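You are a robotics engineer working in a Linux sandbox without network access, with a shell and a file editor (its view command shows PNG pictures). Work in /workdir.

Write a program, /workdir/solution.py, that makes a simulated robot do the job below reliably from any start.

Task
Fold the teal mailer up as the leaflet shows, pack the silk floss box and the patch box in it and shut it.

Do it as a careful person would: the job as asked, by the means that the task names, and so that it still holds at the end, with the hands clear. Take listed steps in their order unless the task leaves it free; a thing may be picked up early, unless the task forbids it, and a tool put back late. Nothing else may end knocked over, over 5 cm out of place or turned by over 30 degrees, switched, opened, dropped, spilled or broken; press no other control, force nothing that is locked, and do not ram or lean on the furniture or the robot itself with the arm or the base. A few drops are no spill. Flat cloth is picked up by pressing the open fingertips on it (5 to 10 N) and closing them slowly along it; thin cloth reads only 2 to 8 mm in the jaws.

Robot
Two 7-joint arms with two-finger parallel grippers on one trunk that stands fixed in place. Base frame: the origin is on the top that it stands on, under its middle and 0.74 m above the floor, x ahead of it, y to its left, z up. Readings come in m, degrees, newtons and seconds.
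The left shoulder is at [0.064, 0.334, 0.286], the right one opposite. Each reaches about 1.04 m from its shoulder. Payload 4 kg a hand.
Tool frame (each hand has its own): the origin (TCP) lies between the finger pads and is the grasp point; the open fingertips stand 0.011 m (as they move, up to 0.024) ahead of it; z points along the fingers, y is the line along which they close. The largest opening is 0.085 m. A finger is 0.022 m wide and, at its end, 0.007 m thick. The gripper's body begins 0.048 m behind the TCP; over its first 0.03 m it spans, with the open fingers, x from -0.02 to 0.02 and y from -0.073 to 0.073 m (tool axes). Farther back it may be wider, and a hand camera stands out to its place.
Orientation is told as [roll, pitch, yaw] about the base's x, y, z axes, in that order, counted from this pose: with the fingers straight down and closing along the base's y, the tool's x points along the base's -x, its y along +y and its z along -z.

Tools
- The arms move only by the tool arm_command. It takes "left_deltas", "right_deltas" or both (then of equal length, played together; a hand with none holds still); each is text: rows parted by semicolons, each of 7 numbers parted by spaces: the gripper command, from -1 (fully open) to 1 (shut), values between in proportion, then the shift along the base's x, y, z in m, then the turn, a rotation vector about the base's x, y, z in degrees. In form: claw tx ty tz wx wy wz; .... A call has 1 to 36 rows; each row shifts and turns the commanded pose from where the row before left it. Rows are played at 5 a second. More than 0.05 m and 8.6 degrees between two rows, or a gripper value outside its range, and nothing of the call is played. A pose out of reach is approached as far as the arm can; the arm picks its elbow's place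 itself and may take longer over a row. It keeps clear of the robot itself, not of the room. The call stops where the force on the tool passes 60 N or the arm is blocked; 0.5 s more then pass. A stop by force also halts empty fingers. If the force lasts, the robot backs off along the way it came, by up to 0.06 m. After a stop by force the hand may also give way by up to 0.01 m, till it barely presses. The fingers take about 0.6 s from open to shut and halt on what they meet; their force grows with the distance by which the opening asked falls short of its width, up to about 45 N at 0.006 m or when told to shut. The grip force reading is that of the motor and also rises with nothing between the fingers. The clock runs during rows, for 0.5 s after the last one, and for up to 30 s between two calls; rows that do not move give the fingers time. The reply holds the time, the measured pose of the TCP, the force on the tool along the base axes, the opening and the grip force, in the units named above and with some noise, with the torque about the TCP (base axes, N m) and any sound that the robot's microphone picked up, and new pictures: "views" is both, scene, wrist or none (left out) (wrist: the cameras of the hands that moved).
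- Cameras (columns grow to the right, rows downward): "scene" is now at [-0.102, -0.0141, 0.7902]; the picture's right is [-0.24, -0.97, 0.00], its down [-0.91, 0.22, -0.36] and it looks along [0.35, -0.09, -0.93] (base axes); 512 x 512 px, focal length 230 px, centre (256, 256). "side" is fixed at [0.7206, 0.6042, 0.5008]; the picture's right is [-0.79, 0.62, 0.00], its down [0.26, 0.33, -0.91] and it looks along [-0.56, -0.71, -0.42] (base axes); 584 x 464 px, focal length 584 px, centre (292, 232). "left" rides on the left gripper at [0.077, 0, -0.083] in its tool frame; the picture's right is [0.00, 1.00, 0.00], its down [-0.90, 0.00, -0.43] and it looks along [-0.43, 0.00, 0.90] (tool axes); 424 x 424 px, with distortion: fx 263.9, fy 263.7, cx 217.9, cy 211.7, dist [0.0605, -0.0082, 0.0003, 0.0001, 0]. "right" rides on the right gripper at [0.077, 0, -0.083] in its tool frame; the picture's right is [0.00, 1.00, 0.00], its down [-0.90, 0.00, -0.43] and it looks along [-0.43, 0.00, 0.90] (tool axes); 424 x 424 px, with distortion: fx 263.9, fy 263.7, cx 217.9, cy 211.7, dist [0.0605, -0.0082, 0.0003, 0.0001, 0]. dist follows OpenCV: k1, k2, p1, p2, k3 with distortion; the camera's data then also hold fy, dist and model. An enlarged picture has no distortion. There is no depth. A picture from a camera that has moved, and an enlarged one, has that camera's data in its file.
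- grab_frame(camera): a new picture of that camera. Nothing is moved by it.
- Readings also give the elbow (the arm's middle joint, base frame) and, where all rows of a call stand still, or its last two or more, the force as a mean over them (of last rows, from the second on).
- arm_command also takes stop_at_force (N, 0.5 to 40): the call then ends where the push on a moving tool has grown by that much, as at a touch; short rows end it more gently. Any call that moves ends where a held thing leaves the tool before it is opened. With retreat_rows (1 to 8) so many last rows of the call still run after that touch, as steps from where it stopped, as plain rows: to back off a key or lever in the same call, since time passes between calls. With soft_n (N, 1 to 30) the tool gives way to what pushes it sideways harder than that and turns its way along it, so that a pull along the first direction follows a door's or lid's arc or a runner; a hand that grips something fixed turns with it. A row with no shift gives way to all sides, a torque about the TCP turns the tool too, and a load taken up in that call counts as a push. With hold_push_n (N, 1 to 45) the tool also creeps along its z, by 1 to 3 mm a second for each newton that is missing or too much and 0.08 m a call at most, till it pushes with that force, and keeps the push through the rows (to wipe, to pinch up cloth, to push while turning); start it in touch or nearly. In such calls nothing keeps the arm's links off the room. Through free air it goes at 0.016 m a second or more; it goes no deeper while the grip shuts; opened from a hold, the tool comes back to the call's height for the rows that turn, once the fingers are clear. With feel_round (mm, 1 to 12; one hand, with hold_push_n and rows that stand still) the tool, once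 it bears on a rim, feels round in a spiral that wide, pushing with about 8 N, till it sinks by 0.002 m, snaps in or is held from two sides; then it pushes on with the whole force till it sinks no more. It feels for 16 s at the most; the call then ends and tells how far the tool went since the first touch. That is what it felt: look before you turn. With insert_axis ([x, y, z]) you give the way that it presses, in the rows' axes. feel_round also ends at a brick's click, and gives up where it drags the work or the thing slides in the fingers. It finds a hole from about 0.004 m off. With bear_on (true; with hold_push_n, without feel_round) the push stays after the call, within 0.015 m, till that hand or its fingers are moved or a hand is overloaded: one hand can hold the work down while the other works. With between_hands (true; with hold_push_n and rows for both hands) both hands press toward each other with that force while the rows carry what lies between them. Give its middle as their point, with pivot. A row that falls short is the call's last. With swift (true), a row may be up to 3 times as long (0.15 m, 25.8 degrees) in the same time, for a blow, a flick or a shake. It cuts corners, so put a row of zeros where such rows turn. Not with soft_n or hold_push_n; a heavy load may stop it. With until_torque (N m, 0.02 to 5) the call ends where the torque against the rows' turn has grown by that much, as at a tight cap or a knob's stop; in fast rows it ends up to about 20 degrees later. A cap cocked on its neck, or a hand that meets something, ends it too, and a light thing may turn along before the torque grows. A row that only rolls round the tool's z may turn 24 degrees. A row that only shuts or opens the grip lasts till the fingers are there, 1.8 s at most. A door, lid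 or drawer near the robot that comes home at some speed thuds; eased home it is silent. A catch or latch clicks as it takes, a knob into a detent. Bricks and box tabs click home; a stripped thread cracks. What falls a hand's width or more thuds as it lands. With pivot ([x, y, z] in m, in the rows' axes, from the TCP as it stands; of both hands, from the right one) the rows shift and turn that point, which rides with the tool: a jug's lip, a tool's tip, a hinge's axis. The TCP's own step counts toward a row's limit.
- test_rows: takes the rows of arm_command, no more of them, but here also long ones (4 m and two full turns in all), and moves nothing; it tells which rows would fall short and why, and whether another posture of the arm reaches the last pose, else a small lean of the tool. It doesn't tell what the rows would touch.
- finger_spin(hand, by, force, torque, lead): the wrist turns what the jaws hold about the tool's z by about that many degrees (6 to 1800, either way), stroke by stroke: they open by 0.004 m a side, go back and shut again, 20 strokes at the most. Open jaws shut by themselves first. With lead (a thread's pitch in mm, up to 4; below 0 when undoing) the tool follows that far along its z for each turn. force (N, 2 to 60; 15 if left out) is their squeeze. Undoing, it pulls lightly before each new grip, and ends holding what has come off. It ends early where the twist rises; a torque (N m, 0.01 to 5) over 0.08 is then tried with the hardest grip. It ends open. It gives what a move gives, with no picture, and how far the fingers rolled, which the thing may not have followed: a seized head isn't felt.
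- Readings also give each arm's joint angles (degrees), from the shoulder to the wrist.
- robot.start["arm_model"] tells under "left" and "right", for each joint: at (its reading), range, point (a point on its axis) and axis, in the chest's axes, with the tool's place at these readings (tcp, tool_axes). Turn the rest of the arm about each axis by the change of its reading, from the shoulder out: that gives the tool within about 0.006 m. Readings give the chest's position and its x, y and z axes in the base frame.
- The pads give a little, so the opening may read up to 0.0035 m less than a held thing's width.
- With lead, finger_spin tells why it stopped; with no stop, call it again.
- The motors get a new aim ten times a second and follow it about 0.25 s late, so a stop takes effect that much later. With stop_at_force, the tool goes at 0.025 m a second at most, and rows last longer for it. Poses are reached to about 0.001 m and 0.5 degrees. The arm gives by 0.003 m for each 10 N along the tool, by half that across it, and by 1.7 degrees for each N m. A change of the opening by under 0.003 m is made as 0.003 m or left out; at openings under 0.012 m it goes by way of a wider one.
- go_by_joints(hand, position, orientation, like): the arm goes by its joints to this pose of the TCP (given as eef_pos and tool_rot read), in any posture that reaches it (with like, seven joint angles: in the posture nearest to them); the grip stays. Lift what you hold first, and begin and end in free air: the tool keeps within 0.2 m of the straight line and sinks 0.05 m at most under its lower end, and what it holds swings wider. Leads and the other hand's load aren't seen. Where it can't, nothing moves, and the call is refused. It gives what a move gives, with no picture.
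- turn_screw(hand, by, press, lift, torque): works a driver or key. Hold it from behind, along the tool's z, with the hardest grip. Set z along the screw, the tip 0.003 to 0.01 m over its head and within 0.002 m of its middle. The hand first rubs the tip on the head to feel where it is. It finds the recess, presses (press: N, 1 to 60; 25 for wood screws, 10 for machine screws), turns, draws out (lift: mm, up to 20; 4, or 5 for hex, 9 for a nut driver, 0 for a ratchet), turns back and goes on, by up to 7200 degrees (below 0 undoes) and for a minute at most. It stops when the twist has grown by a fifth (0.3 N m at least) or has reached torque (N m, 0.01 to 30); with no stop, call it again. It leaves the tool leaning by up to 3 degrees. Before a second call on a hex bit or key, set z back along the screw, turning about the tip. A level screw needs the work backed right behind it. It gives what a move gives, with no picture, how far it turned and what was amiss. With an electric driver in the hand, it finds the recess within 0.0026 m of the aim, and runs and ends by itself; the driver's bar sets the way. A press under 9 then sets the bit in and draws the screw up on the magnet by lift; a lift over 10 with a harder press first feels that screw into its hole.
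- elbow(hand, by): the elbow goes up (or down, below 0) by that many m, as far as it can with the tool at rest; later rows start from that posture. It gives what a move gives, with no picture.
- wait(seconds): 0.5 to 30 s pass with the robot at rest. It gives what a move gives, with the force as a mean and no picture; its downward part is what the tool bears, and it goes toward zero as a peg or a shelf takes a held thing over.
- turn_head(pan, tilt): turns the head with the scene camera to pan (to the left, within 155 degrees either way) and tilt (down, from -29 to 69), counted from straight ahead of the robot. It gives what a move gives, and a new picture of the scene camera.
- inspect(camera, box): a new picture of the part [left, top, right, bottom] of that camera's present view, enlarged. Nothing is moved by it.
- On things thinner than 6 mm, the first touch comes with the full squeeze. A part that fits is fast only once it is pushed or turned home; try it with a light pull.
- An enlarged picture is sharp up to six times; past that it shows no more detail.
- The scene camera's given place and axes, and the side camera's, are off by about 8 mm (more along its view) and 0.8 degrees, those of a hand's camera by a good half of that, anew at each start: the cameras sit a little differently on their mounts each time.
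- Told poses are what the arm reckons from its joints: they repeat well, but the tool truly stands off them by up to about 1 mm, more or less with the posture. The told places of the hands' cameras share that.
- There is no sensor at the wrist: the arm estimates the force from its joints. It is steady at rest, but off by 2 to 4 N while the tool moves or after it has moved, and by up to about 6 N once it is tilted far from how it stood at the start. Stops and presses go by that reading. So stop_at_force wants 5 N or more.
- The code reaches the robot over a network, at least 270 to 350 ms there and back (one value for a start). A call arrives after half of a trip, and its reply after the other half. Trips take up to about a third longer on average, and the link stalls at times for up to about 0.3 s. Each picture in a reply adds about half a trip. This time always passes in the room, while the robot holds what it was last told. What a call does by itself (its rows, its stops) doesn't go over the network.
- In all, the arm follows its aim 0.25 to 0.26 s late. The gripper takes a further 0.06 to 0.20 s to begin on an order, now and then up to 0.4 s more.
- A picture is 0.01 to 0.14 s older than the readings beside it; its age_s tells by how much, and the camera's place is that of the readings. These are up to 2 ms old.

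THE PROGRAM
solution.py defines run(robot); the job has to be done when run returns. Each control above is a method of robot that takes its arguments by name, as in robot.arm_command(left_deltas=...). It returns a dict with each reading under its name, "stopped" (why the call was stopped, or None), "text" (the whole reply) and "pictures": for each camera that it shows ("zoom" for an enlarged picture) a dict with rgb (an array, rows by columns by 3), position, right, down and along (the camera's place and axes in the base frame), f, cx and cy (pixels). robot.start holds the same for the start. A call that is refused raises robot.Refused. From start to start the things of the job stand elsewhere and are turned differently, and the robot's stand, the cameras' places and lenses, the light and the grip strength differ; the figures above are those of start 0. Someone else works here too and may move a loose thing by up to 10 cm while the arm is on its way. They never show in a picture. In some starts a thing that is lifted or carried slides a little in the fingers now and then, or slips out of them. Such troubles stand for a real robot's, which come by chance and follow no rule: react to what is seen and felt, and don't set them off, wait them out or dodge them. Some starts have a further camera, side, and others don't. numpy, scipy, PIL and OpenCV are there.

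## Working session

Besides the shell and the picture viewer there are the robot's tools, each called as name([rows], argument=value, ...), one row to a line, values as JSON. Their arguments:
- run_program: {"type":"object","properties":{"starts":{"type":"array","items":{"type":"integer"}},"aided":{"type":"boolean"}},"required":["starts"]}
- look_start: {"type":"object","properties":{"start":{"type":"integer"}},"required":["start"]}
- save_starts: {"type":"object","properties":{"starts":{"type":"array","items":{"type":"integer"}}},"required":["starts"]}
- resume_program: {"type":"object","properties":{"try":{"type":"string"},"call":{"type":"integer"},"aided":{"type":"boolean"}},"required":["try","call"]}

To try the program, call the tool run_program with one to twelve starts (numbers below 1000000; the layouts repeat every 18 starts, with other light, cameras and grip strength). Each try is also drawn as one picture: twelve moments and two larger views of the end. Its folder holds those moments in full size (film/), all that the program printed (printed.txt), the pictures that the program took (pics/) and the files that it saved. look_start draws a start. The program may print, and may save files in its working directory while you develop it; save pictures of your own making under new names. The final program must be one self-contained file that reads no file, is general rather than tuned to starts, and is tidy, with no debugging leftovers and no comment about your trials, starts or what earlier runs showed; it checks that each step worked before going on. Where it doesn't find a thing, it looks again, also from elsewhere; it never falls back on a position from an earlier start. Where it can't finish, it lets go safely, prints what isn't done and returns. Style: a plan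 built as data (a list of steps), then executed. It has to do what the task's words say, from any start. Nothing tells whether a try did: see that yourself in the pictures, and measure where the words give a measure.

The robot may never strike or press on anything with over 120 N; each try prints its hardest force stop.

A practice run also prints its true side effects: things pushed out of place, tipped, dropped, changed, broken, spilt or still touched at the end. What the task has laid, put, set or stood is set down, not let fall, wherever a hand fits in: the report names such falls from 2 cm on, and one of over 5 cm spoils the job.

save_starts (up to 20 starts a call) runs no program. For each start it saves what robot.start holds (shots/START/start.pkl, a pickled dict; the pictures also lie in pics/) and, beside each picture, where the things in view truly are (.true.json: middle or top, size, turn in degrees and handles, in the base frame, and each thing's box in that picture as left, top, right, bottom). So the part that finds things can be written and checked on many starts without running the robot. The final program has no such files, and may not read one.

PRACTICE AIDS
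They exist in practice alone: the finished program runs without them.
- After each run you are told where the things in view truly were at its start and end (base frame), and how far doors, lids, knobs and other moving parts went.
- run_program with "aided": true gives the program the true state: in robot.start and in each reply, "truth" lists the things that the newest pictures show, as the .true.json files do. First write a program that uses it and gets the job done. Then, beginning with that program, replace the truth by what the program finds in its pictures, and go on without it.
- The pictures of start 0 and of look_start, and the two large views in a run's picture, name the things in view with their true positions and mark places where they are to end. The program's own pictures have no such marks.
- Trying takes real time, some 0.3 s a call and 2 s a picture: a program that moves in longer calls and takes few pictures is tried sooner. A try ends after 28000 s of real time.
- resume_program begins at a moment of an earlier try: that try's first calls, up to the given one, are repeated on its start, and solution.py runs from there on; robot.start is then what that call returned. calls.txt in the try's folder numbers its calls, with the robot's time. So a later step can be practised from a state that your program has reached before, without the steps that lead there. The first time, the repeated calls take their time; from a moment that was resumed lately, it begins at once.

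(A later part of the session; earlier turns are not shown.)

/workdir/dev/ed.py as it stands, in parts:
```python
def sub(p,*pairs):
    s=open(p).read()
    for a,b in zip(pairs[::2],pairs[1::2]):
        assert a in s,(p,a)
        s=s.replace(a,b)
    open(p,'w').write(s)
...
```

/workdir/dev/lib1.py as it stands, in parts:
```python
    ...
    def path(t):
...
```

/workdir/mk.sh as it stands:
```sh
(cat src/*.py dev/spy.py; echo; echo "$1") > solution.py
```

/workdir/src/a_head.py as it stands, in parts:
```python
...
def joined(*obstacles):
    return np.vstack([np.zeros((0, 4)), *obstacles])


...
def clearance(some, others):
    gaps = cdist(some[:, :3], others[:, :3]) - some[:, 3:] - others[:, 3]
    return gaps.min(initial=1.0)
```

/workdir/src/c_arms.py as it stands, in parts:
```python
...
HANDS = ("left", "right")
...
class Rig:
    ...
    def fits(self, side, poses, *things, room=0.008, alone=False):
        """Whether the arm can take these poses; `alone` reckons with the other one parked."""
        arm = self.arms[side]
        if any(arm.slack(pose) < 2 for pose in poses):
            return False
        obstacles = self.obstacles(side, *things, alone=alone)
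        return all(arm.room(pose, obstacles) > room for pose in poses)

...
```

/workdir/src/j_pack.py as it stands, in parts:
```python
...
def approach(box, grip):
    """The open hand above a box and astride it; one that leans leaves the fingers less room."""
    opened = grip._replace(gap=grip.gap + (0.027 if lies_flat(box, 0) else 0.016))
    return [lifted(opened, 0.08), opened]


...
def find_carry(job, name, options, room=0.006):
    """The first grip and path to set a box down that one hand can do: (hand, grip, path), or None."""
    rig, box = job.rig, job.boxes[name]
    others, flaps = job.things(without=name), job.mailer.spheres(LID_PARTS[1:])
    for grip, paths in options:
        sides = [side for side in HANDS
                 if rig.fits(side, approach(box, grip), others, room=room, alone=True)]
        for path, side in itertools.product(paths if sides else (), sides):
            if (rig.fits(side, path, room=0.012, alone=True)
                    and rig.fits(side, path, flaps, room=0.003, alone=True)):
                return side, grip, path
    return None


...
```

```bash
cd /workdir; cat src/l_job.py src/m_plan.py src/k_shut.py; cat dev/t14.py dev/t9.py dev/all.sh
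```

```text
# ---------------------------------------------------------------- keeping track of the work

class Job:
    """The robot, and what it knows of the mailer and the boxes."""

    def __init__(self, robot):
        self.rig = Rig(robot)
        self.eyes = Eyes(self.rig)
        self.mailer, self.boxes = None, {}
        self.unsure = set()         # boxes that were handled since they were last seen
        self.packed = set()         # boxes that were last seen in their place in the mailer

    def things(self, without=None):
        loose = [box for name, box in self.boxes.items() if name not in self.packed | {without}]
        return joined(*([self.mailer.spheres()] if self.mailer else []), *map(box_spheres, loose))

    def fill_level(self, without=None):
        return CARD + sum(BOX_SIZES[name][2] for name in self.packed - {without})

    def expect(self, folds):
        self.mailer = self.mailer.folded(folds)

    def send_hands(self, where):
        for side in sorted(HANDS, key=lambda side: -self.rig.arms[side].pose.p[2]):
            self.rig.go(side, getattr(self.rig.arms[side], where), self.things())

    def mailer_views(self, cameras=CAMERAS):
        corners = np.vstack(list(self.mailer.outlines().values()))
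        around = np.vstack([corners + 0.03 * way for way in (X, -X, Y, -Y, UP)])
        return [self.eyes.snapshot(camera, around) for camera in cameras]

    def search_views(self):
        """Ever more pictures of the table, from ever more places."""
        yield [self.eyes.snapshot(camera) for camera in CAMERAS]
        for where in ("parked", "watching"):
            self.send_hands(where)
            yield [self.eyes.snapshot(camera) for camera in CAMERAS]
        for side, arm in self.rig.arms.items():
            for x, y, aim in ((0.3, 0.55, 0.45), (0.12, 0.7, 0.45), (0.2, 0.7, 0.75)):
                eye = np.array([x, arm.sign * y, 0.36])
                self.rig.go(side, looking(eye, [0.13, arm.sign * aim, 0], X), self.things())
                yield [self.eyes.snapshot(side)]

    def find_blank(self):
        for views in itertools.islice(self.search_views(), 3):
            self.mailer = find_place(views[:1], search_mailer(views[0], Mailer(0.15 * X, 0)))
            if self.mailer:
                return views
        raise Failure("the mailer is nowhere to be seen")

    def calibration_views(self):
        """The blank, seen by each hand from two sides with the camera turned far round."""
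        rig, views, target = self.rig, [], self.mailer.at(*BALANCE)
        for side, arm in rig.arms.items():
            for x, y, z, roll in ((0.30, -0.12, 0.34, -110), (0.24, 0.04, 0.38, 110)):
                eye = np.array([x, 0.7 * target[1] + arm.sign * y, z])
                poses = (looking(eye, target, heading(arm.sign * (45 + share * roll)))
                         for share in (1, 0.8, 0.6, 0.4))
                for pose in poses:
                    if rig.fits(side, [pose], room=0.03, alone=True):
                        rig.go(side, pose, self.things())
                        views += self.mailer_views([side])
                        break
            rig.go(side, arm.watching, self.things())
        return views + self.mailer_views()

    def survey(self):
        """Find table, blank and boxes, and learn from the blank how the cameras truly sit."""
        for side, arm in self.rig.arms.items():
            x, y, z = arm.pose.p
            self.rig.move(side, [arm.pose._replace(p=np.array([min(x, 0.32), y, max(z, 0.33)]))])
        self.send_hands("parked")
        overviews = self.find_blank()
        self.note_table(overviews[0])
        self.mailer, self.eyes.errors = calibrate(self.calibration_views(), self.mailer)
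        overviews = [corrected(view, self.eyes.errors[view.camera]) for view in overviews]
        self.note_table(overviews[0])
        for name in BOX_SIZES:
            self.find_box(name, overviews)

    def note_table(self, view):
        self.rig.table_outline, standing_ahead = find_table(view)
        self.rig.furniture = joined(UNSEEN, standing_ahead)

    def seek_mailer(self):
        """Look over the whole table for a mailer that is not where it was expected."""
        view = self.eyes.snapshot("scene")
        guess = search_mailer(view, self.mailer)
        self.mailer = find_place([view], guess, self.boxes.values()) or self.mailer

    def look(self):
        """Bring the hands away and see where the mailer stands and how it is folded."""
        for least in (0.935, 0.92, 0.9, 0.88):
            self.send_hands("watching")
            views, guess = self.mailer_views(), self.mailer
            self.mailer = track_mailer(views, guess, self.boxes.values(), least) or guess
            if self.mailer is guess:
                self.seek_mailer()
            elif self.mailer.is_at(guess, 0.07):
                break
        else:
            raise Failure("the mailer is not to be seen standing on the table")
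        for name in sorted(self.unsure):
            self.find_box(name, views)

    def confirm_mailer(self):
        """Just before it is touched, see that the mailer still is where the hands expect it."""
        aside = max(HANDS, key=lambda side: norm(self.rig.arms[side].pose.p - self.mailer.middle))
        seen = find_place(self.mailer_views(["scene", aside]), self.mailer, self.boxes.values(), 0.7)
        if not (seen and seen.is_at(self.mailer, 0.007)):
            self.seek_mailer()
            raise Failure("the mailer has been moved")

    def find_box(self, name, views):
        self.unsure.add(name)
        for views in itertools.chain([views], self.search_views()):
            box = spot_box(name, views, self.mailer, self.fill_level(without=name))
            if box:
                self.boxes[name] = box
                self.unsure.discard(name)
                self.packed.discard(name)
                if is_snug(box, self.mailer, self.fill_level()):
                    self.packed.add(name)
                return
        raise Failure(f"the {name} is nowhere to be seen")

    def look_at_held(self, name, side, expected):
        """How far a box has slid along itself in the fingers; None if it sits badly there."""
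        seen, overlap = fit_box(name, [self.eyes.snapshot(side)], expected, [0])
        slip = (seen.middle - expected.middle) @ expected.axes[:, 0]
        return slip if overlap > 0.6 and abs(slip) < 0.012 else None

    def look_closely(self, name, side):
        self.find_box(name, [self.eyes.snapshot(side)])


# ---------------------------------------------------------------- the plan

# A step is tried till it is seen to be done; before each try the mailer is brought to a place.
WHERE_IT_IS = None
Step = namedtuple("Step", "what action is_done places tries needs", defaults=([WHERE_IT_IS], 6, None))


def stages(*steps):
    """Steps that build on each other; one that turns out undone is done again before the next."""
    return itertools.accumulate(steps, lambda before, step: step._replace(needs=before))


def folded_to(least, *creases):
    """A check that these creases together are folded at least so far."""
    return lambda job: sum(job.mailer.folds[name] for name in creases) >= least


def ear_steps(s):
    return [Step(f"fold a {ear} in", partial(fold_ear, name=(ear, s)), folded_to(75, (ear, s)),
                 SIDE_PLACES[s]) for ear in ("back ear", "front ear")]


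def side_wall_steps(s):
    """An ear that was pushed out again would jam the side wall, so the ears come first."""
    outer, top, inner = side_folds(s, 0, 0, 0)
    places = SIDE_PLACES[s]
    return [
        *ear_steps(s),
        Step("stand the front wall straight", right_front_wall, folded_to(82, "front"), places),
        Step("stand the back wall straight", right_back_wall, folded_to(84, "back"), places),
        *stages(
            Step("lift an inner wall", partial(lift_inner_wall, s=s), folded_to(11, top, inner), places),
            Step("raise a side wall", partial(crease_strip, s=s), folded_to(105, outer, top, inner),
                 places),
            Step("roll a side wall in and lock it", partial(roll_side_wall, s=s),
                 folded_to(255, outer, top, inner), places))]


def choose_place(job):
    """The work can be done in two mirror images; take the one that has room and is nearer."""
    balance = complex(*job.mailer.at(*BALANCE)[:2])
    for pair in zip(BLANK_PLACES[::2], BLANK_PLACES[1::2]):
        for place in sorted(pair, key=partial(distance_left, balance, job.mailer.yaw)):
            if back_wall_has_room(job, place):
                return place
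    raise Failure("the table has no room to fold the mailer in")


def make_plan(blank_place):
    """The steps, in the leaflet's order."""
    s, blank_places = 1 if blank_place.middle[1] < 0 else -1, [WHERE_IT_IS, blank_place]
    either_side = [place for pair in zip(SIDE_PLACES[s], SIDE_PLACES[-s]) for place in pair]
    return [
        *(Step(f"clear the {name} out of the way", partial(clear_away, name=name),
               partial(is_out_of_the_way, name=name)) for name in BOX_SIZES),
        Step("slide the blank within reach of both hands", partial(push_once, goal=blank_place),
             lambda job: back_wall_has_room(job, job.mailer), tries=24),
        *stages(Step("lift the tuck flap", lift_tuck, folded_to(12, "tuck"), blank_places),
                Step("swing the lid up", swing_lid_up, folded_to(40, "back"), blank_places),
                Step("crease the back wall", crease_back_wall, folded_to(76, "back"), blank_places)),
        *stages(Step("lift the front wall", lift_front_wall, folded_to(12, "front"), either_side),
                Step("crease the front wall", crease_front_wall, folded_to(72, "front"), either_side)),
        *ear_steps(s), *ear_steps(-s), *side_wall_steps(-s), *side_wall_steps(s),
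        *(Step("fold a wing of the lid in", partial(fold_wing, s=t), folded_to(88, ("wing", t)),
               SIDE_PLACES[t]) for t in (s, -s)),
        Step("crease the tuck flap", crease_tuck, folded_to(45, "tuck"), LID_PLACES[-s]),
        *(Step(f"pack the {name}", partial(pack, name=name), partial(is_packed, name=name),
               LID_PLACES[-s]) for name in BOX_SIZES),
        Step("shut the lid", shut_lid, folded_to(86, "lid"), LID_PLACES[-s])]


def carry_out(job, step):
    """Try a step till it is done.

    After a failed try the mailer is placed more exactly, or elsewhere if the hands lacked room."""
    places = sorted(step.places, key=lambda place: not job.mailer.is_at(place or job.mailer, 0.016))
    for attempt in range(step.tries):
        if step.is_done(job):
            return
        if step.needs:
            carry_out(job, step.needs)
        print('==',step.what,job.robot.n) #DBG
        try:
            bring_to(job, places[0] or job.mailer, 0.008 if attempt else 0.016)
            step.action(job)
        except (Failure, job.rig.robot.Refused) as trouble:
            print(f"trouble with the step '{step.what}': {trouble}")
            if isinstance(trouble, NoRoom):
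                places = places[1:] + places[:1]
            job.rig.let_go()
        job.look()
        dbg(job,'done') #DBG
    if not step.is_done(job):
        raise Failure(f"it did not work in {step.tries} tries")


def run(robot):
    job, undone = Job(robot), ["find the mailer and the boxes"]
    try:
        job.survey()
        plan = make_plan(choose_place(job))
        plan = choose(job, plan) #DBG
        for index, step in enumerate(plan):
            undone = [later.what for later in plan[index:]]
            carry_out(job, step)
        print("the mailer is folded, packed and shut")
    except (Failure, robot.Refused) as trouble:
        job.rig.let_go()
        print(f"stopped: {trouble}; not done: {', '.join(dict.fromkeys(undone))}")
# ---------------------------------------------------------------- shutting the lid

STRADDLE = 0.037        # opening of a hand that has one finger on the lid and one on the tuck flap


def tucking_path(mailer, camera):
    """The front finger steers the tuck flap behind the front wall; the other one bears on the lid."""
    stages = [(mailer.folds["lid"], mailer.folds["tuck"])]
    stages += [stage for stage in ((-15, 78), (15, 92), (40, 109), (50, 116), (66, 115))
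               if stage[0] > stages[0][0] + 5 or stage[0] > 45]
    path = []
    for lid, tuck in np.vstack([np.linspace(a, b, 5) for a, b in zip(stages, stages[1:])]):
        now = mailer.folded({"lid": lid, "tuck": tuck})
        R = attitude(camera, -max(0, lid + tuck / 2 - 90) * mailer.y)
        inward, ahead = now.placings["tuck"][0][:, 2], -np.sign(R[:, 1] @ mailer.y)
        touch = now.on("tuck", 0, TUCK_END - 0.021, -CARD / 2)
        path.append(tip_at(touch - abs(R[:, 1] @ inward) * PAD_THICKNESS / 2 * inward, R, STRADDLE,
                           y=ahead * (STRADDLE + PAD_THICKNESS) / 2))
    behind = shifted(path[0], -0.02 * mailer.placings["tuck"][0][:, 2])
    return [shifted(behind, 0.05 * UP), behind] + path + [shifted(path[-1], -0.014 * mailer.y)]


def shut_lid(job):
    """The holding hand leans out of the lid's way and leaves once the tuck flap is in."""
    rig, mailer = job.rig, job.mailer
    far = end_ahead(mailer) * mailer.x
    holder = "left" if far[1] > 0 else "right"
    side, spot = OTHER[holder], mailer.at(0, -0.012, RIM_Z) + (RIM_X + 0.0015) * far
    hold = max((poking(spot, attitude(facing * mailer.y, 42 * far)) for facing in SIDES),
               key=rig.arms[holder].slack)
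    path = max((tucking_path(mailer, facing * far) for facing in SIDES),
               key=lambda path: min(map(rig.arms[side].slack, path)))
    if not (rig.fits(holder, [hold], room=-0.01, alone=True) and can_follow(rig, side, path)):
        raise NoRoom("the hands cannot both reach the mailer")
    hold_down(job, holder, hold)
    rig.travel(side, path[0], job.things())
    rig.move(side, path[1:], 0.008)
    dbg(job,'tucked',side) #DBG
    job.expect({"lid": 90, "tuck": 90})
    rig.withdraw(holder, 0.012 * UP)
    rig.withdraw(holder, 0.03 * UP + 0.03 * far)
    on_lid = max(tip_of(path[-1], y=s * STRADDLE / 2)[2] for s in SIDES)
    rig.move(side, [shifted(path[-1], (RIM_Z - 0.006 - on_lid) * UP)], 0.004)
    rig.wait(10)
    rig.withdraw(side, 0.06 * UP)


from t9 import *
S.print=lambda *a:None
box=Box(np.array([0.092,-0.313,0.008]),turn(25*UP),BOX_SIZES['patch box'])
m=Mailer([0.161,-0.067,0],-121)
job.mailer=m; job.boxes={'p':box}; job.things=lambda without=None: m.spheres()
side,grip,path=find_carry(job,'p',table_options(box,[np.array([0.18,0.56,0]),np.array([0.18,-0.48,0])]))
for p in approach(box,grip):
    h=hand_spheres(p); print(side,p.R[:,2].round(2),p.R[:,0].round(1),p.p,'\n',np.array([clearance(h[i:i+1],rig.arms['right'].base) for i in range(len(h))]).round(3))
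    print('to parked right arm',clearance(rig.arms[side].spheres(p),rig.arms['right'].spheres(rig.arms['right'].parked)), 'watching',clearance(rig.arms[side].spheres(p),rig.arms['right'].spheres(rig.arms['right'].watching)))
from ld import *
import types
run=sys.argv[1]
start=pickle.load(open('shots/0/start.pkl','rb'))
rig=Rig(types.SimpleNamespace(start=start)); rig.table_outline,rig.furniture=pickle.load(open('runs/%s/table.pkl'%run,'rb'))
job=types.SimpleNamespace(rig=rig)
def parts(blank):
    fixed=joined(POST,rig.furniture,*(arm.base for arm in rig.arms.values()))
    swing=joined(*(blank.folded({"back":a}).spheres() for a in range(10,151,10)))
    return round(clearance(swing,fixed),4),round(max(o[:,0].max() for o in blank.outlines().values()),3),[bool(pair_up(rig,*o)) for o in (flick_options(blank,*tuck_flap(blank)),lid_swing_options(blank),back_sweep_options(blank,55))]
if __name__=='__main__':
    f=rig.furniture[rig.furniture[:,2]<0.01]; print(f[:,:2].round(2).T)
    for b in BLANK_PLACES: print(b.middle,b.yaw,parts(b))
    for f in sorted(glob.glob('runs/%s/d*track.pkl'%run))[-6:]:
        d=load(f); g=d['guess']; print(g.middle,round(g.yaw),parts(g),parts(Mailer(g.middle,g.yaw)))
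export OMP_NUM_THREADS=1 OPENBLAS_NUM_THREADS=1
for n in "$@"; do echo $n; done | xargs -P2 -I{} sh -c 'timeout 900 python3 -u dev/w.py {} > v/dry{}.txt 2>&1'
for n in "$@"; do echo "--- $n pushes $(grep -c ^PUSH v/dry$n.txt) draws $(grep -c ^draw v/dry$n.txt) last: $(grep '^==' v/dry$n.txt | tail -1)"; grep -i 'trouble\|TIGHT\|Error\|Fail' v/dry$n.txt | cut -c1-140 | head -8; done
```

```bash
cd /workdir; python3 dev/t14.py 096_start48; cat src/e_push.py src/e_skill.py
```

```text
left [-0.48 -0.22 -0.85] [ 0.8  0.4 -0.5] [ 0.1151 -0.3022  0.1084] 
 [0.01  0.018 0.028 0.012 0.02  0.03  0.016 0.033 0.053 0.077 0.105 0.13  0.101 0.099 0.124 0.124 0.008 0.038 0.039 0.043 0.044 0.024 0.026]
to parked right arm 0.008461850725448382 watching -0.06669940222003748
left [-0.48 -0.22 -0.85] [ 0.8  0.4 -0.5] [ 0.1151 -0.3022  0.0284] 
 [0.009 0.019 0.028 0.011 0.021 0.03  0.017 0.032 0.053 0.077 0.101 0.114 0.101 0.1   0.124 0.124 0.008 0.038 0.039 0.042 0.044 0.025 0.026]
to parked right arm 0.008064123215062967 watching -0.04959545808278213
# ---------------------------------------------------------------- sliding the flat blank

BALANCE = np.array([0.0, 0.055, 0.0])       # where the flat blank's weight acts
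GYRATION = 0.125                            # mean lever of its friction on the table
FREE_STRIP = (-0.07, 0.36)                  # depths of the table that the blank may cover
DRAG_YIELD = 0.7                            # how much of a pressed fingertip's way it follows
# Places on the right half of the rim where a fingertip can push: x, y, the inward direction
# and how far from it the push may point without slipping.
PUSH_PLACES = (
    (0.03, -0.1035, 90, 18), (0.06, -0.1035, 90, 18), (0.085, -0.1015, 90, 15),
    (0.1227, -0.068, 180, 18), (0.1227, -0.0487, 135, 45), (0.16, -0.0434, 90, 18),
    (0.183, -0.0424, 90, 18), (0.2007, -0.024, 180, 15), (0.2007, 0.024, 180, 15),
    (0.183, 0.0424, 270, 18), (0.16, 0.0434, 270, 18), (0.1227, 0.0487, 225, 45),
    (0.1227, 0.068, 180, 15), (0.1193, 0.158, 180, 12), (0.10, 0.178, 251, 18),
    (0.067, 0.215, 180, 18), (0.03, 0.2455, 270, 18), (0.0, 0.2455, 270, 18))
Push = namedtuple("Push", "point inward direction length shift spin")


def blank_pushes():
    """Every push, with the shift of the balance point and the spin that follow from it."""
    pushes = []
    for (x, y, inward, spread), s in itertools.product(PUSH_PLACES, SIDES):
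        point, mirror = np.array([s * x, y, 0.0]), [s, 1, 1]
        for slant in np.linspace(-spread, spread, 3 if spread < 30 else 7):
            force = heading(inward + slant) * mirror
            rate = cross(point - BALANCE, force)[2] / GYRATION ** 2
            velocity = force + rate * cross(UP, point - BALANCE)
            for length in (0.015, 0.03, 0.05, 0.08, 0.12, 0.17):
                spin = np.degrees(rate * length / norm(velocity))
                if length < 0.09 or abs(spin) > 170 * length:
                    shift = turn(spin / 2 * UP) @ force * length / norm(velocity)
                    pushes.append(Push(point, heading(inward) * mirror, unit(velocity), length,
                                       shift * np.sinc(spin / 360), spin))
    for azimuth, length in itertools.product(range(0, 360, 15), (0.01, 0.02, 0.035, 0.055, 0.08)):
        way = heading(azimuth)
        pushes.append(Push(BALANCE, None, way, length / DRAG_YIELD, length * way, 0.0))
    return pushes


def after_push(mailer, push, share=1.0):
    yaw = mailer.yaw + share * push.spin
    shift = (turn((share - 1) * push.spin / 2 * UP) @ push.shift * share
             * np.sinc(share * push.spin / 360) / np.sinc(push.spin / 360))
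    return mailer.moved(mailer.at(*(BALANCE + shift)) - turn(yaw * UP) @ BALANCE, yaw)


def distance_left(places, yaws, goal):
    """How far poses of the blank (balance point as a complex number, yaw) are from a goal."""
    return np.hypot(abs(places - complex(*goal.at(*BALANCE)[:2])), 0.0035 * wrap(yaws - goal.yaw))


def ranked_pushes(mailer, goal, furniture):
    """The pushes, best first, each judged together with the best one that could follow it."""
    pushes = blank_pushes()
    shifts = np.array([complex(*push.shift[:2]) for push in pushes])
    spins = np.array([push.spin for push in pushes])
    points = np.array([complex(*(push.point - BALANCE)[:2]) for push in pushes])
    rim = (np.vstack([panel.outline for panel in PANELS.values()]) - BALANCE) @ [1, 1j, 0]

    feet, ys = furniture[furniture[:, 2] < 0.01], np.arange(-1, 1, 0.02)
    limits = [(feet[abs(feet[:, 1] - y) < 0.04, 0] - 0.045).min(initial=FREE_STRIP[1]) for y in ys]

    def outside(places, yaws):
        spots = places[:, None] + np.exp(1j * np.radians(yaws))[:, None] * rim
        return (np.maximum(FREE_STRIP[0] - spots.real.min(1), 0)
                + np.maximum((spots.real - np.interp(spots.imag, ys, limits)).max(1), 0))

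    place, facing = complex(*mailer.at(*BALANCE)[:2]), complex(*mailer.x[:2])
    places, yaws = place + shifts * facing, mailer.yaw + spins
    facings = np.exp(1j * np.radians(yaws))[:, None]
    behind_post = ((places[:, None] + facings * points).real < 0.11) & (spins != 0)
    second = (distance_left(places[:, None] + facings * shifts, yaws[:, None] + spins, goal)
              + behind_post).min(1)
    first = distance_left(places, yaws, goal)
    cost = (np.minimum(first, 0.5 * first + 0.5 * second + 0.006) + 0.15 * abs(spins) * 0.0035
            + 2 * np.maximum(outside(places, yaws),
                             0.5 * outside((place + places) / 2, mailer.yaw + spins / 2)))
    return [pushes[i] for i in np.argsort(cost)
            if pushes[i].inward is None or mailer.at(*pushes[i].point)[0] > 0.09][:200]


def leans_to_try(amounts=(18, 32)):
    return [LEVEL] + [amount * heading(azimuth) for amount in amounts
                      for azimuth in (0, 45, -45, 90, -90, 135, -135)]


def pushing_path(mailer, push, facing, lean):
    """A shut hand comes down beside the rim, then goes along with the blank that it pushes."""
    path = []
    for share in np.linspace(0, 1, int(push.length / 0.03) + 2):
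        now = after_push(mailer, push, share)
        inward = now.axes @ push.inward
        R = attitude(facing * inward, lean)
        corners = tip_corners(R)
        drop = corners[:, 2].min()
        lead = (corners[corners[:, 2] < drop + 0.0025] @ inward).max()
        path.append(tip_at(now.at(*push.point) - lead * inward - drop * UP, R))
    beside = shifted(path[0], -0.022 * mailer.axes @ push.inward)
    return [shifted(beside, 0.04 * UP), beside] + path


def dragging_path(mailer, push, facing, lean):
    """A shut hand presses on the blank, ahead of the post, and draws it along."""
    way = mailer.axes @ push.direction * push.length
    spots = [mailer.at(x, y, CARD) - 0.2 * way
             for x in (-0.075, -0.04, 0, 0.04, 0.075) for y in np.arange(-0.06, 0.16, 0.03)]
    spot = min(spots, key=lambda p: norm(p + way / 2 - [0.18, 0, 0]))
    down = standing(spot, attitude(facing * Y + 0.5 * X, lean))
    return [shifted(down, by) for by in (0.04 * UP, 0.004 * UP, -0.004 * UP, way - 0.004 * UP)]


def push_once(job, goal):
    """Slide the blank nearer to a place; at most its lid has been lifted yet."""
    job.expect({name: 0.0 for name in PANELS if name not in ("back", "lid", "tuck")})
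    rig, mailer, things = job.rig, job.mailer, job.things()
    busy = sorted(HANDS, key=lambda side: norm(rig.arms[side].pose.p - mailer.middle))
    for push in ranked_pushes(mailer, goal, rig.furniture):
        make_path = dragging_path if push.inward is None else pushing_path
        for lean, side, facing in itertools.product(leans_to_try(), busy, SIDES):
            path = make_path(mailer, push, facing, lean)
            rolls = [rig.arms[side].roll(pose) for pose in path]
            if np.ptp(rolls) < 120 and rig.fits(side, path, things, room=0.012, alone=True):
                rig.make_room(side, path, things)
                rig.go(side, path[0], things)
                job.confirm_mailer()
                rig.move(side, path[1:], 0.012)
                job.mailer = after_push(mailer, push)
                rig.withdraw(side, 0.05 * UP - 0.004 * job.mailer.axes @ push.direction)
                print('PUSH',side,push.inward is None,*push.point[:2],*push.direction[:2].round(3),round(push.length,3),*lean[:2].round(),*mailer.middle[:2],mailer.yaw,*job.mailer.middle[:2].round(3),round(job.mailer.yaw)) #DBG
                return
    raise Failure("no hand can push the blank")


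# ---------------------------------------------------------------- holding and folding flaps

TABLE_DEPTH = 0.27      # the table reaches at least this far ahead
Flap = namedtuple("Flap", "crease outward length")      # crease: a point on it, on the table


def swept(rig, side, path, count=7):
    """What an arm passes through on a path, as obstacles."""
    picks = np.unique(np.linspace(0, len(path) - 1, count).round().astype(int))
    return joined(*(rig.arms[side].spheres(path[i]) for i in picks))


def can_follow(rig, side, path, *things):
    rolls = [rig.arms[side].roll(pose) for pose in path]
    return abs(np.diff(rolls)).max() < 120 and rig.fits(side, path, *things, room=0.003, alone=True)


def end_ahead(mailer):
    return np.sign(mailer.x[0])


def rim_spots(mailer, s):
    return [mailer.at(s * RIM_X, y, RIM_Z) for y in (0, -0.015)]


def far_end_spots(mailer, s, distances):
    """Spots so far beyond the mailer's middle, or on the other side wall once that stands."""
    if mailer.folds["outer", -s] > 80:
        return rim_spots(mailer, -s)
    return [mailer.at(-s * x, y, CARD) for x in distances for y in (0, -0.015)]


def find_hold(rig, side, spots, mailer, things):
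    """A pose in which this hand can press one of the spots down, or None.

    It keeps off the slots in the floor, as a fingertip would stick in them."""
    slots = np.array([mailer.at(s * SLOT_X, y, CARD) for s in SIDES for y in (-0.006, 0.006)])
    spots = [spot for spot in spots if norm(slots - spot).min() > 0.0205 and spot[0] < TABLE_DEPTH]
    arm, obstacles = rig.arms[side], joined(POST, rig.furniture, things)
    best = (-np.inf, None)
    for amount in (0, 10, 18, 26, 35):
        if best[0] > 0.016 - amount * 3e-4:
            break
        azimuths = np.linspace(0, 360, 1 + int(amount * 0.7), endpoint=False)
        for azimuth, spot, camera in itertools.product(azimuths, spots, (90, -90, 0, 180)):
            pose = poking(spot, attitude(heading(mailer.yaw + camera), amount * heading(azimuth)))
            if arm.slack(pose) > 4:
                room = min(arm.room(pose, obstacles), 0.016)
                if room > 0.002:
                    best = max(best, (room - amount * 3e-4, pose), key=lambda entry: entry[0])
    return best[1]


def pair_up(rig, options, states, *spared):
    """Of the options (path, spots), the first in which one hand can follow the path while the
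    other one holds a spot down: (hand, path, hold), or None.

    The holding hand keeps off the mailer in all its states, the working one off what is spared."""
    panels = joined(*(state.spheres() for state in states))
    for path, spots in options:
        for side in sorted(HANDS, key=lambda side: -rig.arms[side].sign * (path[0].p - spots[0])[1]):
            if can_follow(rig, side, path, *spared):
                things = joined(panels[panels[:, 2] > spots[0][2] + 0.002], swept(rig, side, path))
                hold = find_hold(rig, OTHER[side], spots, states[0], things)
                if hold:
                    return side, path, hold
    return None


def hold_down(job, side, hold):
    job.rig.go(side, shifted(hold, 0.03 * UP), job.things())
    job.confirm_mailer()
    job.rig.press(side, hold)


@contextmanager
def holding(job, options, states, *spared):
    """One hand holds the mailer down while the other works; gives that hand and its path."""
    rig = job.rig
    found = pair_up(rig, options, states, *spared)
    if not found:
        raise NoRoom("the hands cannot both reach the mailer")
    side, path, hold = found
    print('hold',OTHER[side],job.mailer.axes.T@(tip_of(hold)-job.mailer.middle),hold.R[:,2].round(2),hold.R[:,0].round(1),'work',job.mailer.axes.T@(tip_of(path[0])-job.mailer.middle),path[0].R[:,2].round(2)) #DBG
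    hold_down(job, OTHER[side], hold)
    rig.travel(side, path[0], job.things())
    yield side, path[1:]
    rig.travel(side, rig.arms[side].watching, job.things())
    rig.withdraw(OTHER[side], 0.04 * UP)


def flap_pose(flap, across, up, lean, aside):
    """The shut hand with the lower edge of its side that faces the crease at (across, up)."""
    R = turn(cross(UP, flap.outward) * lean) @ attitude(flap.outward, aside)
    low = PAD_THICKNESS * sin(norm(aside))
    return tip_at(flap.crease + across * flap.outward + (up + low) * UP, R, x=-PAD_WIDTH / 2)


def asides(flap):
    """Leans along the crease, which may bring a flap within reach."""
    along = cross(UP, flap.outward)
    return [amount * along * (1 if along[0] > 0 else -1) for amount in (0, 12, 24, -12, 34)]


FLICK_PRELOAD = 0.008       # how far the hand is sent into a flap's edge
FLICK_DEPTH = 0.0025        # and into the table


def flick_path(flap, aside, angle=60):
    """The fingertips bear on the edge of a flat flap and take it up by friction."""
    path = [flap_pose(flap, flap.length + 0.012, up, 0, aside) for up in (0.03, -FLICK_DEPTH)]
    for t in np.linspace(0, angle, int(angle / 5) + 1):
        path.append(flap_pose(flap, (flap.length - FLICK_PRELOAD) * cos(t),
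                              (flap.length - 0.55 * FLICK_PRELOAD) * sin(t) - FLICK_DEPTH * cos(t),
                              min(t, 15), aside))
    return path + [shifted(path[-1], 0.025 * (cos(angle) * flap.outward + sin(angle) * UP))]


def flick_options(mailer, flap, spots):
    return ((flick_path(flap, aside), spots) for aside in asides(flap)), [mailer]


def flick(job, name, flap, spots):
    """Raise a flat flap so far that it stays off the table when it springs back."""
    rig = job.rig
    with holding(job, *flick_options(job.mailer, flap, spots)) as (side, path):
        rig.move(side, path[:2] + path[1:-1], 0.008)
        dbg(job,'peak',side) #DBG
        rig.withdraw(side, path[-1].p - path[-2].p)
        job.expect({name: 24})


def bearing_pose(flap, edge, angle, depth, lean, aside):
    """The shut hand behind a panel that stands at an angle, its tip so far in from the edge.

    `edge` is (across, up) of that edge on the panel's outer face, from the flap's crease."""
    slope = max(angle, 90 - lean)
    across, up = (edge - depth * np.array([cos(slope), sin(slope)])
                  + PAD_WIDTH * max(0, -sin(angle + lean)) * np.array([sin(angle), -cos(angle)]))
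    return flap_pose(flap, across, max(up, 0.0005 + PAD_WIDTH * sin(lean)), lean, aside)


def from_outside(flap, path):
    return [shifted(path[0], 0.02 * flap.outward + up * UP) for up in (0.04, 0)] + path


def sweep_path(flap, start, aside, lean, end=170):
    """Push a raised flap up and over."""
    return from_outside(flap, [
        bearing_pose(flap, np.array([flap.length * cos(t) + CARD / 2 * sin(t),
                                     flap.length * sin(t) + CARD / 2 * (1 - cos(t))]),
                     t, 0.013, lean, aside)
        for t in np.linspace(start, end, int((end - start) / 8) + 2)])


def crease_wall(job, name, options, states):
    """Bend a wall far over and keep it there till it will stand upright by itself."""
    rig = job.rig
    with holding(job, options, states) as (side, path):
        rig.move(side, path[:-6], 0.015)
        rig.move(side, path[-6:], 0.008)
        dbg(job,'peak',side) #DBG
        rig.wait(20)
        rig.move(side, path[-2:max(1, len(path) - 14):-1], 0.02)
        rig.withdraw(side, path[0].p - path[1].p + 0.05 * UP)
        job.expect({name: 88, **{(name + " ear", s): -22 for s in SIDES}})
```

```bash
cd /workdir; cat dev/spy.py; cat sm.sh lg.sh; ls runs | tail -20
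```

```text
import builtins
np.set_printoptions(precision=4, suppress=True, linewidth=200)
_log=open('log.txt','w')
def print(*a): builtins.print(*a,file=_log,flush=True)
TRUE={'front wall':'front','back wall':'back','lid':'lid','tuck flap':'tuck'}
for _s,_n in((1,'right'),(-1,'left')):
    for _a,_b in(('front ear','front ear'),('back ear','back ear'),('outer wall','outer'),('wall top','top'),('inner wall','inner'),('lid wing','wing')): TRUE[_n+' '+_a]=(_b,_s)
def short(k): return k if isinstance(k,str) else ''.join(w[0] for w in k[0].split())+'+-'[k[1]<0]
class Spy:
    """wraps the robot: keeps the truth, logs odd replies"""
    def __init__(s,robot):
        s._r=robot; s.T={}; s.start=robot.start; s.Refused=robot.Refused; s.seen={}; s.n=0; s.time=0; s.take(robot.start); s.cams=dict(robot.start.get('pictures') or {})
    def take(s,r):
        s.time=r.get('time',s.time)
        for x in r.get('truth') or []: 
            k=x['name'].replace('teal mailer ','')
            if k=='mailer leaflet' and k in s.T and norm(np.subtract(x['centre'],s.T[k]['centre']))>0.002: print('LEAFLET MOVED',s.n,x['centre'])
            s.T[k]=x; s.seen[k]=s.n
    def __getattr__(s,k):
        f=getattr(s._r,k)
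        def g(**kw):
            r=f(**kw); s.n+=1; s.take(r)
            if k=='grab_frame': s.cams.update(r['pictures'])
            if k in('arm_command','go_by_joints'):
                ex=[l[:170] for l in r['text'].split('\n') if l and not l.startswith(('left_','right_','time','chest','head')) and 'joints allow' not in l and 'as was asked' not in l]
                if ex: print('   !',s.n,ex)
                for h in HANDS:
                    if h+'_deltas' in kw and h+'_elbow' in r and s.time:
                        a=Arm(s.start,h); R=Rotation.from_euler("xyz",r[h+"_tool_rot"],degrees=True).as_matrix()@POINTING_DOWN
                        po=a.posture(np.array(r[h+'_eef_pos']),R[:,2]); d=norm(po.elbow-r[h+'_elbow'])
                        if d>ELB[0] and type(s._r).__name__!='Mock': print('   ELBOW',s.n,h,round(d,3),po.elbow.round(2),np.round(r[h+'_elbow'],2),np.round(r[h+'_joint angles']),np.round(r[h+'_eef_pos'],2),R[:,2].round(2),'roll %.0f slack %.0f'%(a.roll(Pose(np.array(r[h+'_eef_pos']),R,0)),po.slack))
            return r
        return g
    def mailer(s):
        m=s.T['teal mailer']
        return Mailer(m['centre'],m['yaw'],{v:s.T[k]['now'] for k,v in TRUE.items() if k in s.T})
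    def text(s):
        m=s.T['teal mailer']
        return ' '.join('%s=%.0f%s'%(short(v),s.T[k]['now'],'?'*(s.seen[k]<s.n)) for k,v in TRUE.items() if k in s.T and abs(s.T[k]['now'])>1.5)+' | %s %.0f %s'%(m['centre'],m['yaw'],m['tilt'] or '')
    def zoom(s,cam,p,size=0.3):
        if cam not in s.cams: s.grab_frame(camera=cam)
        c=s.cams[cam]
        d=np.array(p)-c['position']; z=d@c['along']; u=c['cx']+c['f']*(d@c['right'])/z; v=c['cy']+c['f']*(d@c['down'])/z; r=c['f']*size/2/z
        H,W=c['rgb'].shape[:2]
        return s.inspect(camera=cam,box=[int(max(0,u-r)),int(max(0,v-r)),int(min(W,u+r)),int(min(H,v+r))])
def dbg(job,tag,side=None):
    r=job.rig; e=''
    if side and PEEK[0]=='hand': job.robot.inspect(camera=side,box=[62,100,372,410])
    elif side and PEEK[0]: job.robot.zoom(PEEK[0],job.mailer.at(*PEEK[1]),PEEK[2])
    if side: e='lag %s gap %.4f'%((job.mailer.axes.T@(r.measured(side).p-r.arms[side].pose.p)*1e3).round(1),r.reading[side+'_finger_gap'])
    print('[%d %.0fs] %s:'%(job.robot.n,job.robot.time,tag),(job.robot.text() if job.robot.T else '') if side else seen_text(job.mailer)+' '+diff(job.mailer),e)
ELB=[0.07]
PEEK=[None,(0,0.03,0.04),0.4]
import pickle,time
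SPY=[None]; COUNT=[0]; USE=['truth']; RANGE=[None,None,None,None,{}]
def dump(kind,views,**k):
    pickle.dump(dict(kind=kind,views=[tuple(v._replace(rgb=cv2.imencode('.png',v.rgb)[1])) for v in views],T=dict(SPY[0].T),seen={n:SPY[0].n-v for n,v in SPY[0].seen.items()},n=SPY[0].n,**k),open('d%03d_%s.pkl'%(COUNT[0],kind),'wb')); COUNT[0]+=1
def raw(m): return (m.middle,m.yaw,m.folds)
def true_mailer(guess=None,age=4):
    s=SPY[0]; m=s.mailer()
    return Mailer(m.middle,m.yaw,{**(guess.folds if guess else {}),**{v:s.T[k]['now'] for k,v in TRUE.items() if k in s.T and s.seen[k]>s.n-age}})
def true_box(n,age=4):
    s=SPY[0]
    return Box(np.array(s.T[n]['centre']),turn(s.T[n]['yaw']*UP),BOX_SIZES[n]) if n in s.T and s.seen[n]>s.n-age else None
SEE={k:globals().get(k) for k in('find_place','calibrate','track_mailer','spot_box','fit_box')}
def diff(m):
    s=SPY[0]
    if 'teal mailer' not in s.T: return ''
    t=s.mailer(); return 'err %s %.1f %s'%(((m.middle-t.middle)[:2]*1e3).round(1),wrap(m.yaw-t.yaw),' '.join('%s%+.0f'%(short(v),m.folds[v]-t.folds[v]) for k,v in TRUE.items() if k in s.T and s.seen[k]>s.n-4 and abs(m.folds[v]-t.folds[v])>5.5))
def seen_text(m): return ' '.join('%s=%.0f'%(short(k),v) for k,v in m.folds.items() if abs(v)>4)+' | %s %.0f'%(m.middle[:2].round(3),m.yaw)
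def calibrate(views,m):
    dump('cal',views,guess=raw(m)); m,err=SEE['calibrate'](views,m); print('cal',len(views),diff(m),*[np.r_[(e[:3]*1000).round(1),e[3:].round(2)] for e in err.values()]); pickle.dump(err,open('err.pkl','wb')); return m,err
def track_mailer(views,g,boxes,least):
    dump('track',views,guess=raw(g),boxes=[tuple(b) for b in boxes]); m=SEE['track_mailer'](views,g,boxes,least)
    if not m: print('LOST',COUNT[0]-1)
    return m
def fit_box(name,views,g,free,*a):
    b,o=SEE['fit_box'](name,views,g,free,*a)
    if not a:
        dump('held',views,name=name,box=tuple(g)); t=SPY[0].T.get(name)
        print('   held',COUNT[0]-1,((b.middle-g.middle)@g.axes*1e3).round(1),turn_between(np.eye(3),g.axes.T@b.axes).round(),round(o,2),'true',t and (((t['centre']-g.middle)@g.axes*1e3).round(1),t['tilt'],round(np.degrees(np.arccos(g.axes[2,2])))))
    return b,o
def find_place(views,g,boxes=(),*a):
    m=SEE['find_place'](views,g,boxes,*a)
    if not (m and m.is_at(g,0.004)): dump('place',views,guess=raw(g),boxes=[tuple(b) for b in boxes]); print('PLACE',COUNT[0]-1,g.middle[:2],round(g.yaw),m and (m.middle[:2],round(m.yaw),diff(m)))
    return m
def spot_box(name,views,m,support):
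    dump('box',views,name=name,guess=raw(m),support=support); b=SEE['spot_box'](name,views,m,support); t=SPY[0].T.get(name)
    print('   box',COUNT[0]-1,name[0],len(views),b and (b.middle.round(3),t and (((b.middle-t['centre'])*1e3).round(1),round(wrap(2*(azimuth_of(b.axes[:,0])-t['yaw']))/2,1),t['tilt'])))
    return b
_Job=Job
class Job(_Job):
    def __init__(s,robot):
        s.robot=SPY[0]=Spy(robot); _Job.__init__(s,s.robot)
    def survey(s):
        if RANGE[0] is None: _Job.survey(s); pickle.dump((s.rig.table_outline,s.rig.furniture),open('table.pkl','wb')); return dbg(s,'surveyed')
        s.eyes.errors.update(RANGE[4]); s.mailer=true_mailer(Mailer(LEVEL,0,RANGE[3]),99); s.look(); s.note_table(s.eyes.snapshot('scene'))
        for n in BOX_SIZES: s.find_box(n,[s.eyes.snapshot('scene')])
def choose(job,plan):
    if RANGE[2]: plan=make_plan(BLANK_PLACES[RANGE[2]<0])
    return plan[RANGE[0]:RANGE[1]]
BOXED={'back':90,'tuck':25,'front':90,**{(e,s):90 for e in('front ear','back ear','outer','top','inner') for s in SIDES}}
LEANED={**BOXED,'lid':-38,'tuck':58,('wing',1):100,('wing',-1):100}
def drop(job,name,off,rot=LEVEL):
    """dev: take a box, hold it at `off` (mailer frame) over the mailer, and open"""
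    rig=job.rig
    side,grip,path=reach_for(job,name,partial(packing_options,job.mailer,support=job.fill_level())); box=job.boxes[name]; job.unsure.add(name)
    sq=[p._replace(gap=grip.gap-0.007) for p in (grip,shifted(grip,0.08*UP),*path)]
    rig.move(side,[p._replace(gap=0.078) for p in sq[1::-1]],0.02); rig.move(side,sq[:1]*4,0.02); rig.arms[side].take(box_spheres(box),grip); rig.move(side,sq[1:2],0.02)
    rig.go(side,sq[2],job.things(without=name)); b=held(box,grip,sq[2]); b=Box(job.mailer.at(*off),turn(job.mailer.axes@rot)@b.axes,b.size); top=carried(grip,box,b)._replace(gap=sq[2].gap)
    rig.move(side,[top]); rig.arms[side].take(joined(),grip); rig.move(side,[top._replace(gap=0.07)]*3+[shifted(top,0.05*UP)._replace(gap=0.07)])
    try: job.look()
    finally: state(job,name,'DROP')
def state(job,name,tag):
    t=job.robot.T[name]; m=job.robot.mailer(); b=job.boxes[name]
    print(tag,name,'true',(m.local(t['centre'])*1e3).round(),round(wrap(2*(t['yaw']-m.yaw))/2),'tilt',t['tilt'],'seen',(m.local(b.middle)*1e3).round(),-round(spin_to(b,m.x)),'tilt %.0f'%np.degrees(np.arccos(abs(b.axes[2,2]))),name in job.packed)
def drop_test(robot,*offs):
    job=Job(robot); job.survey(); plan=make_plan(BLANK_PLACES[1]); offs=list(offs)
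    for name,step in zip(BOX_SIZES,plan[-3:]):
        def act(job,f=step.action):
            f(job); job.look(); state(job,name,'AFTER')
        while offs and name not in job.packed:
            try: drop(job,name,*offs.pop(0))
            except Failure as e: print('trouble in drop',e); job.rig.let_go(); job.look()
            carry_out(job,step._replace(action=act,is_done=lambda job:name in job.packed or lies_flat(job.boxes[name],0) and not job.mailer.surrounds(job.boxes[name].middle,-0.08)))
        carry_out(job,step._replace(action=act))
    carry_out(job,plan[-1]); print('END',job.robot.text())
# summary of logs: sh sm.sh RUNPREFIX
for d in $(ls -d runs/$1*); do echo "--- $d: $(grep -c '^==' $d/log.txt) tries; repeats: $(grep '^==' $d/log.txt | sed 's/ [0-9]*$//;s/== //' | uniq -c | awk '$1>1' | tr -s ' ' | tr '\n' ';')"; grep -n 'trouble\|stopped\|TIGHT\|LOST\|PLACE\|MOVED\|borne\|fits\|   !' $d/log.txt | cut -c1-${2:-170} | head -${3:-14}; done
# sh lg.sh RUNPREFIX [width]
for d in $(ls -d runs/$1*); do echo $d; cat $d/log.txt | sed 's/?//g' | sed -E "s/ [fb]e[+-]=(89|90|91)//g; s/o[+-]=(89|90) t[+-]=9[0-9] i[+-]=8[0-9]/W/g; s/front=(89|90) //" | cut -c1-${2:-200}; done
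088_start32
088_start34
088_start35
089_start22
090_start22
091_start22
092_start22
093_start22
094_start22
095_start29
096_start36
096_start37
096_start41
096_start43
096_start46
096_start48
097_start48
098_start48
099_start48
100_start48
```

```bash
cd /workdir; cat dev/ed.py; python3 - <<'E'
import sys; sys.path.insert(0,'dev')
from ed import *
sub('src/j_pack.py','''    for grip, paths in options:
        sides = [side for side in HANDS
                 if rig.fits(side, approach(box, grip), others, room=room, alone=True)]
''','''    bases = joined(*(arm.base for arm in rig.arms.values()))
    for grip, paths in options:
        reach = approach(box, grip)
        if clearance(joined(*map(hand_spheres, reach)), bases) < 0.022:
            continue
        sides = [side for side in HANDS if rig.fits(side, reach, others, room=room, alone=True)]
''')
E
sh mk.sh "RANGE[1]=3"; cat runs/096_start48/calls.txt | sed -n 50,62p | cut -c1-150
```

```text
def sub(p,*pairs):
    s=open(p).read()
    for a,b in zip(pairs[::2],pairs[1::2]):
        assert a in s,(p,a)
        s=s.replace(a,b)
    open(p,'w').write(s)
def between(p,a,b,new):
    s=open(p).read(); i=s.index(a); j=s.index(b,i) if b else len(s)
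    open(p,'w').write(s[:i]+new+s[j:])
50 137.1 s arm_command
51 139.1 s arm_command
52 140.1 s arm_command
53 141.8 s arm_command
54 147.8 s arm_command
55 151.6 s go_by_joints
56 155.1 s arm_command
57 158.5 s arm_command
58 158.9 s inspect
59 159.4 s inspect
60 159.8 s inspect
61 164.0 s inspect
62 164.5 s inspect
```

resume_program(try="runs/096_start48", call=57, aided=true)

```text
start 48: the program ran to its end; ended at 435 s after 106 calls; force stops 0; side effects: none; picture: runs/101_start48/film.png
truly, at the start (base frame, m): teal mailer middle [0.161, -0.068, 0.002], turned -121.0 degrees; silk floss box middle [0.189, 0.223, 0.008], turned -108.0 degrees; teal mailer inside top [0.164, -0.07, 0.003], turned -121.0 degrees; patch box middle [0.171, -0.306, 0.008], turned -159.0 degrees; mailer leaflet middle [0.521, -0.097, 0.133], turned -93.0 degrees; teal mailer left lid wing middle [0.337, -0.065, 0.002], turned to 0.0 degrees (shut 90.0, open 0.0); teal mailer left back ear middle [0.276, -0.02, 0.002], turned to 0.0 degrees (shut 90.0, open 0.0); teal mailer left inner wall middle [0.25, 0.082, 0.002], turned to -0.0 degrees (shut 90.0, open 0.0); ribbon reel middle [0.59, -0.271, 0.531], turned -96.0 degrees; teal mailer left wall top middle [0.234, 0.056, 0.002], turned to -0.0 degrees (shut 90.0, open 0.0); teal mailer left outer wall middle [0.218, 0.028, 0.002], turned to -0.0 degrees (shut 90.0, open 0.0); teal mailer lid middle [0.29, -0.145, 0.002], turned to -0.0 degrees (shut 90.0, open 0.0); carded pouch middle [0.531, -0.582, 0.026], turned -87.0 degrees; teal mailer back wall middle [0.226, -0.107, 0.002], turned to -0.0 degrees (shut 90.0, open 0.0); teal mailer tuck flap middle [0.351, -0.181, 0.002], turned to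 -0.0 degrees (shut 90.0, open 0.0); carded pouch middle [0.531, -0.581, 0.009], turned -91.0 degrees
truly, at the end (base frame, m): teal mailer middle [0.146, 0.142, 0.002], turned -144.0 degrees; silk floss box middle [0.176, -0.563, 0.008], turned -107.0 degrees; teal mailer inside top [0.149, 0.139, 0.003], turned -144.0 degrees; patch box middle [0.215, 0.483, 0.008], turned -159.0 degrees; teal mailer left outer wall middle [0.237, 0.207, 0.002], turned to -0.0 degrees (shut 90.0, open 0.0); teal mailer left wall top middle [0.263, 0.226, 0.002], turned to 0.0 degrees (shut 90.0, open 0.0); teal mailer left back ear middle [0.271, 0.14, 0.002], turned to 0.4 degrees (shut 90.0, open 0.0); teal mailer left inner wall middle [0.288, 0.244, 0.002], turned to 0.0 degrees (shut 90.0, open 0.0); teal mailer left front ear middle [0.184, 0.261, 0.002], turned to 0.1 degrees (shut 90.0, open 0.0); teal mailer left lid wing middle [0.309, 0.074, 0.002], turned to 0.3 degrees (shut 90.0, open 0.0); teal mailer back wall middle [0.191, 0.08, 0.002], turned to -0.0 degrees (shut 90.0, open 0.0); teal mailer tuck flap middle [0.276, -0.038, 0.002], turned to -0.0 degrees (shut 90.0, open 0.0); mailer leaflet middle [0.521, -0.097, 0.133], turned -93.0 degrees; teal mailer front wall middle [0.102, 0.203, 0.002], turned to 0.1 degrees (shut 90.0, open 0.0); teal mailer lid middle [0.234, 0.02, 0.002], turned to 0.0 degrees (shut 90.0, open 0.0); teal mailer right lid wing middle [0.159, -0.034, 0.002], turned to 0.2 degrees (shut 90.0, open 0.0)
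truly, parts that move: teal mailer left lid wing turns from 90 (shut) to 0 (open) degrees: 0 at the start, 0 to 0.3 on the way, 0.3 at the end; teal mailer left back ear turns from 90 (shut) to 0 (open) degrees: 0 at the start, 0 to 0.4 on the way, 0.4 at the end; teal mailer left inner wall turns from 90 (shut) to 0 (open) degrees: -0 at the start, -0 to -0 on the way, 0 at the end; teal mailer left wall top turns from 90 (shut) to 0 (open) degrees: -0 at the start, -0 to -0 on the way, 0 at the end; teal mailer left outer wall turns from 90 (shut) to 0 (open) degrees: -0 at the start, -0 to 0.1 on the way, -0 at the end; teal mailer lid turns from 90 (shut) to 0 (open) degrees: -0 at the start, -0 to -0 on the way, 0 at the end; teal mailer back wall turns from 90 (shut) to 0 (open) degrees: -0 at the start, -0 to -0 on the way, -0 at the end; teal mailer tuck flap turns from 90 (shut) to 0 (open) degrees: -0 at the start, -0 to -0 on the way, -0 at the end
```

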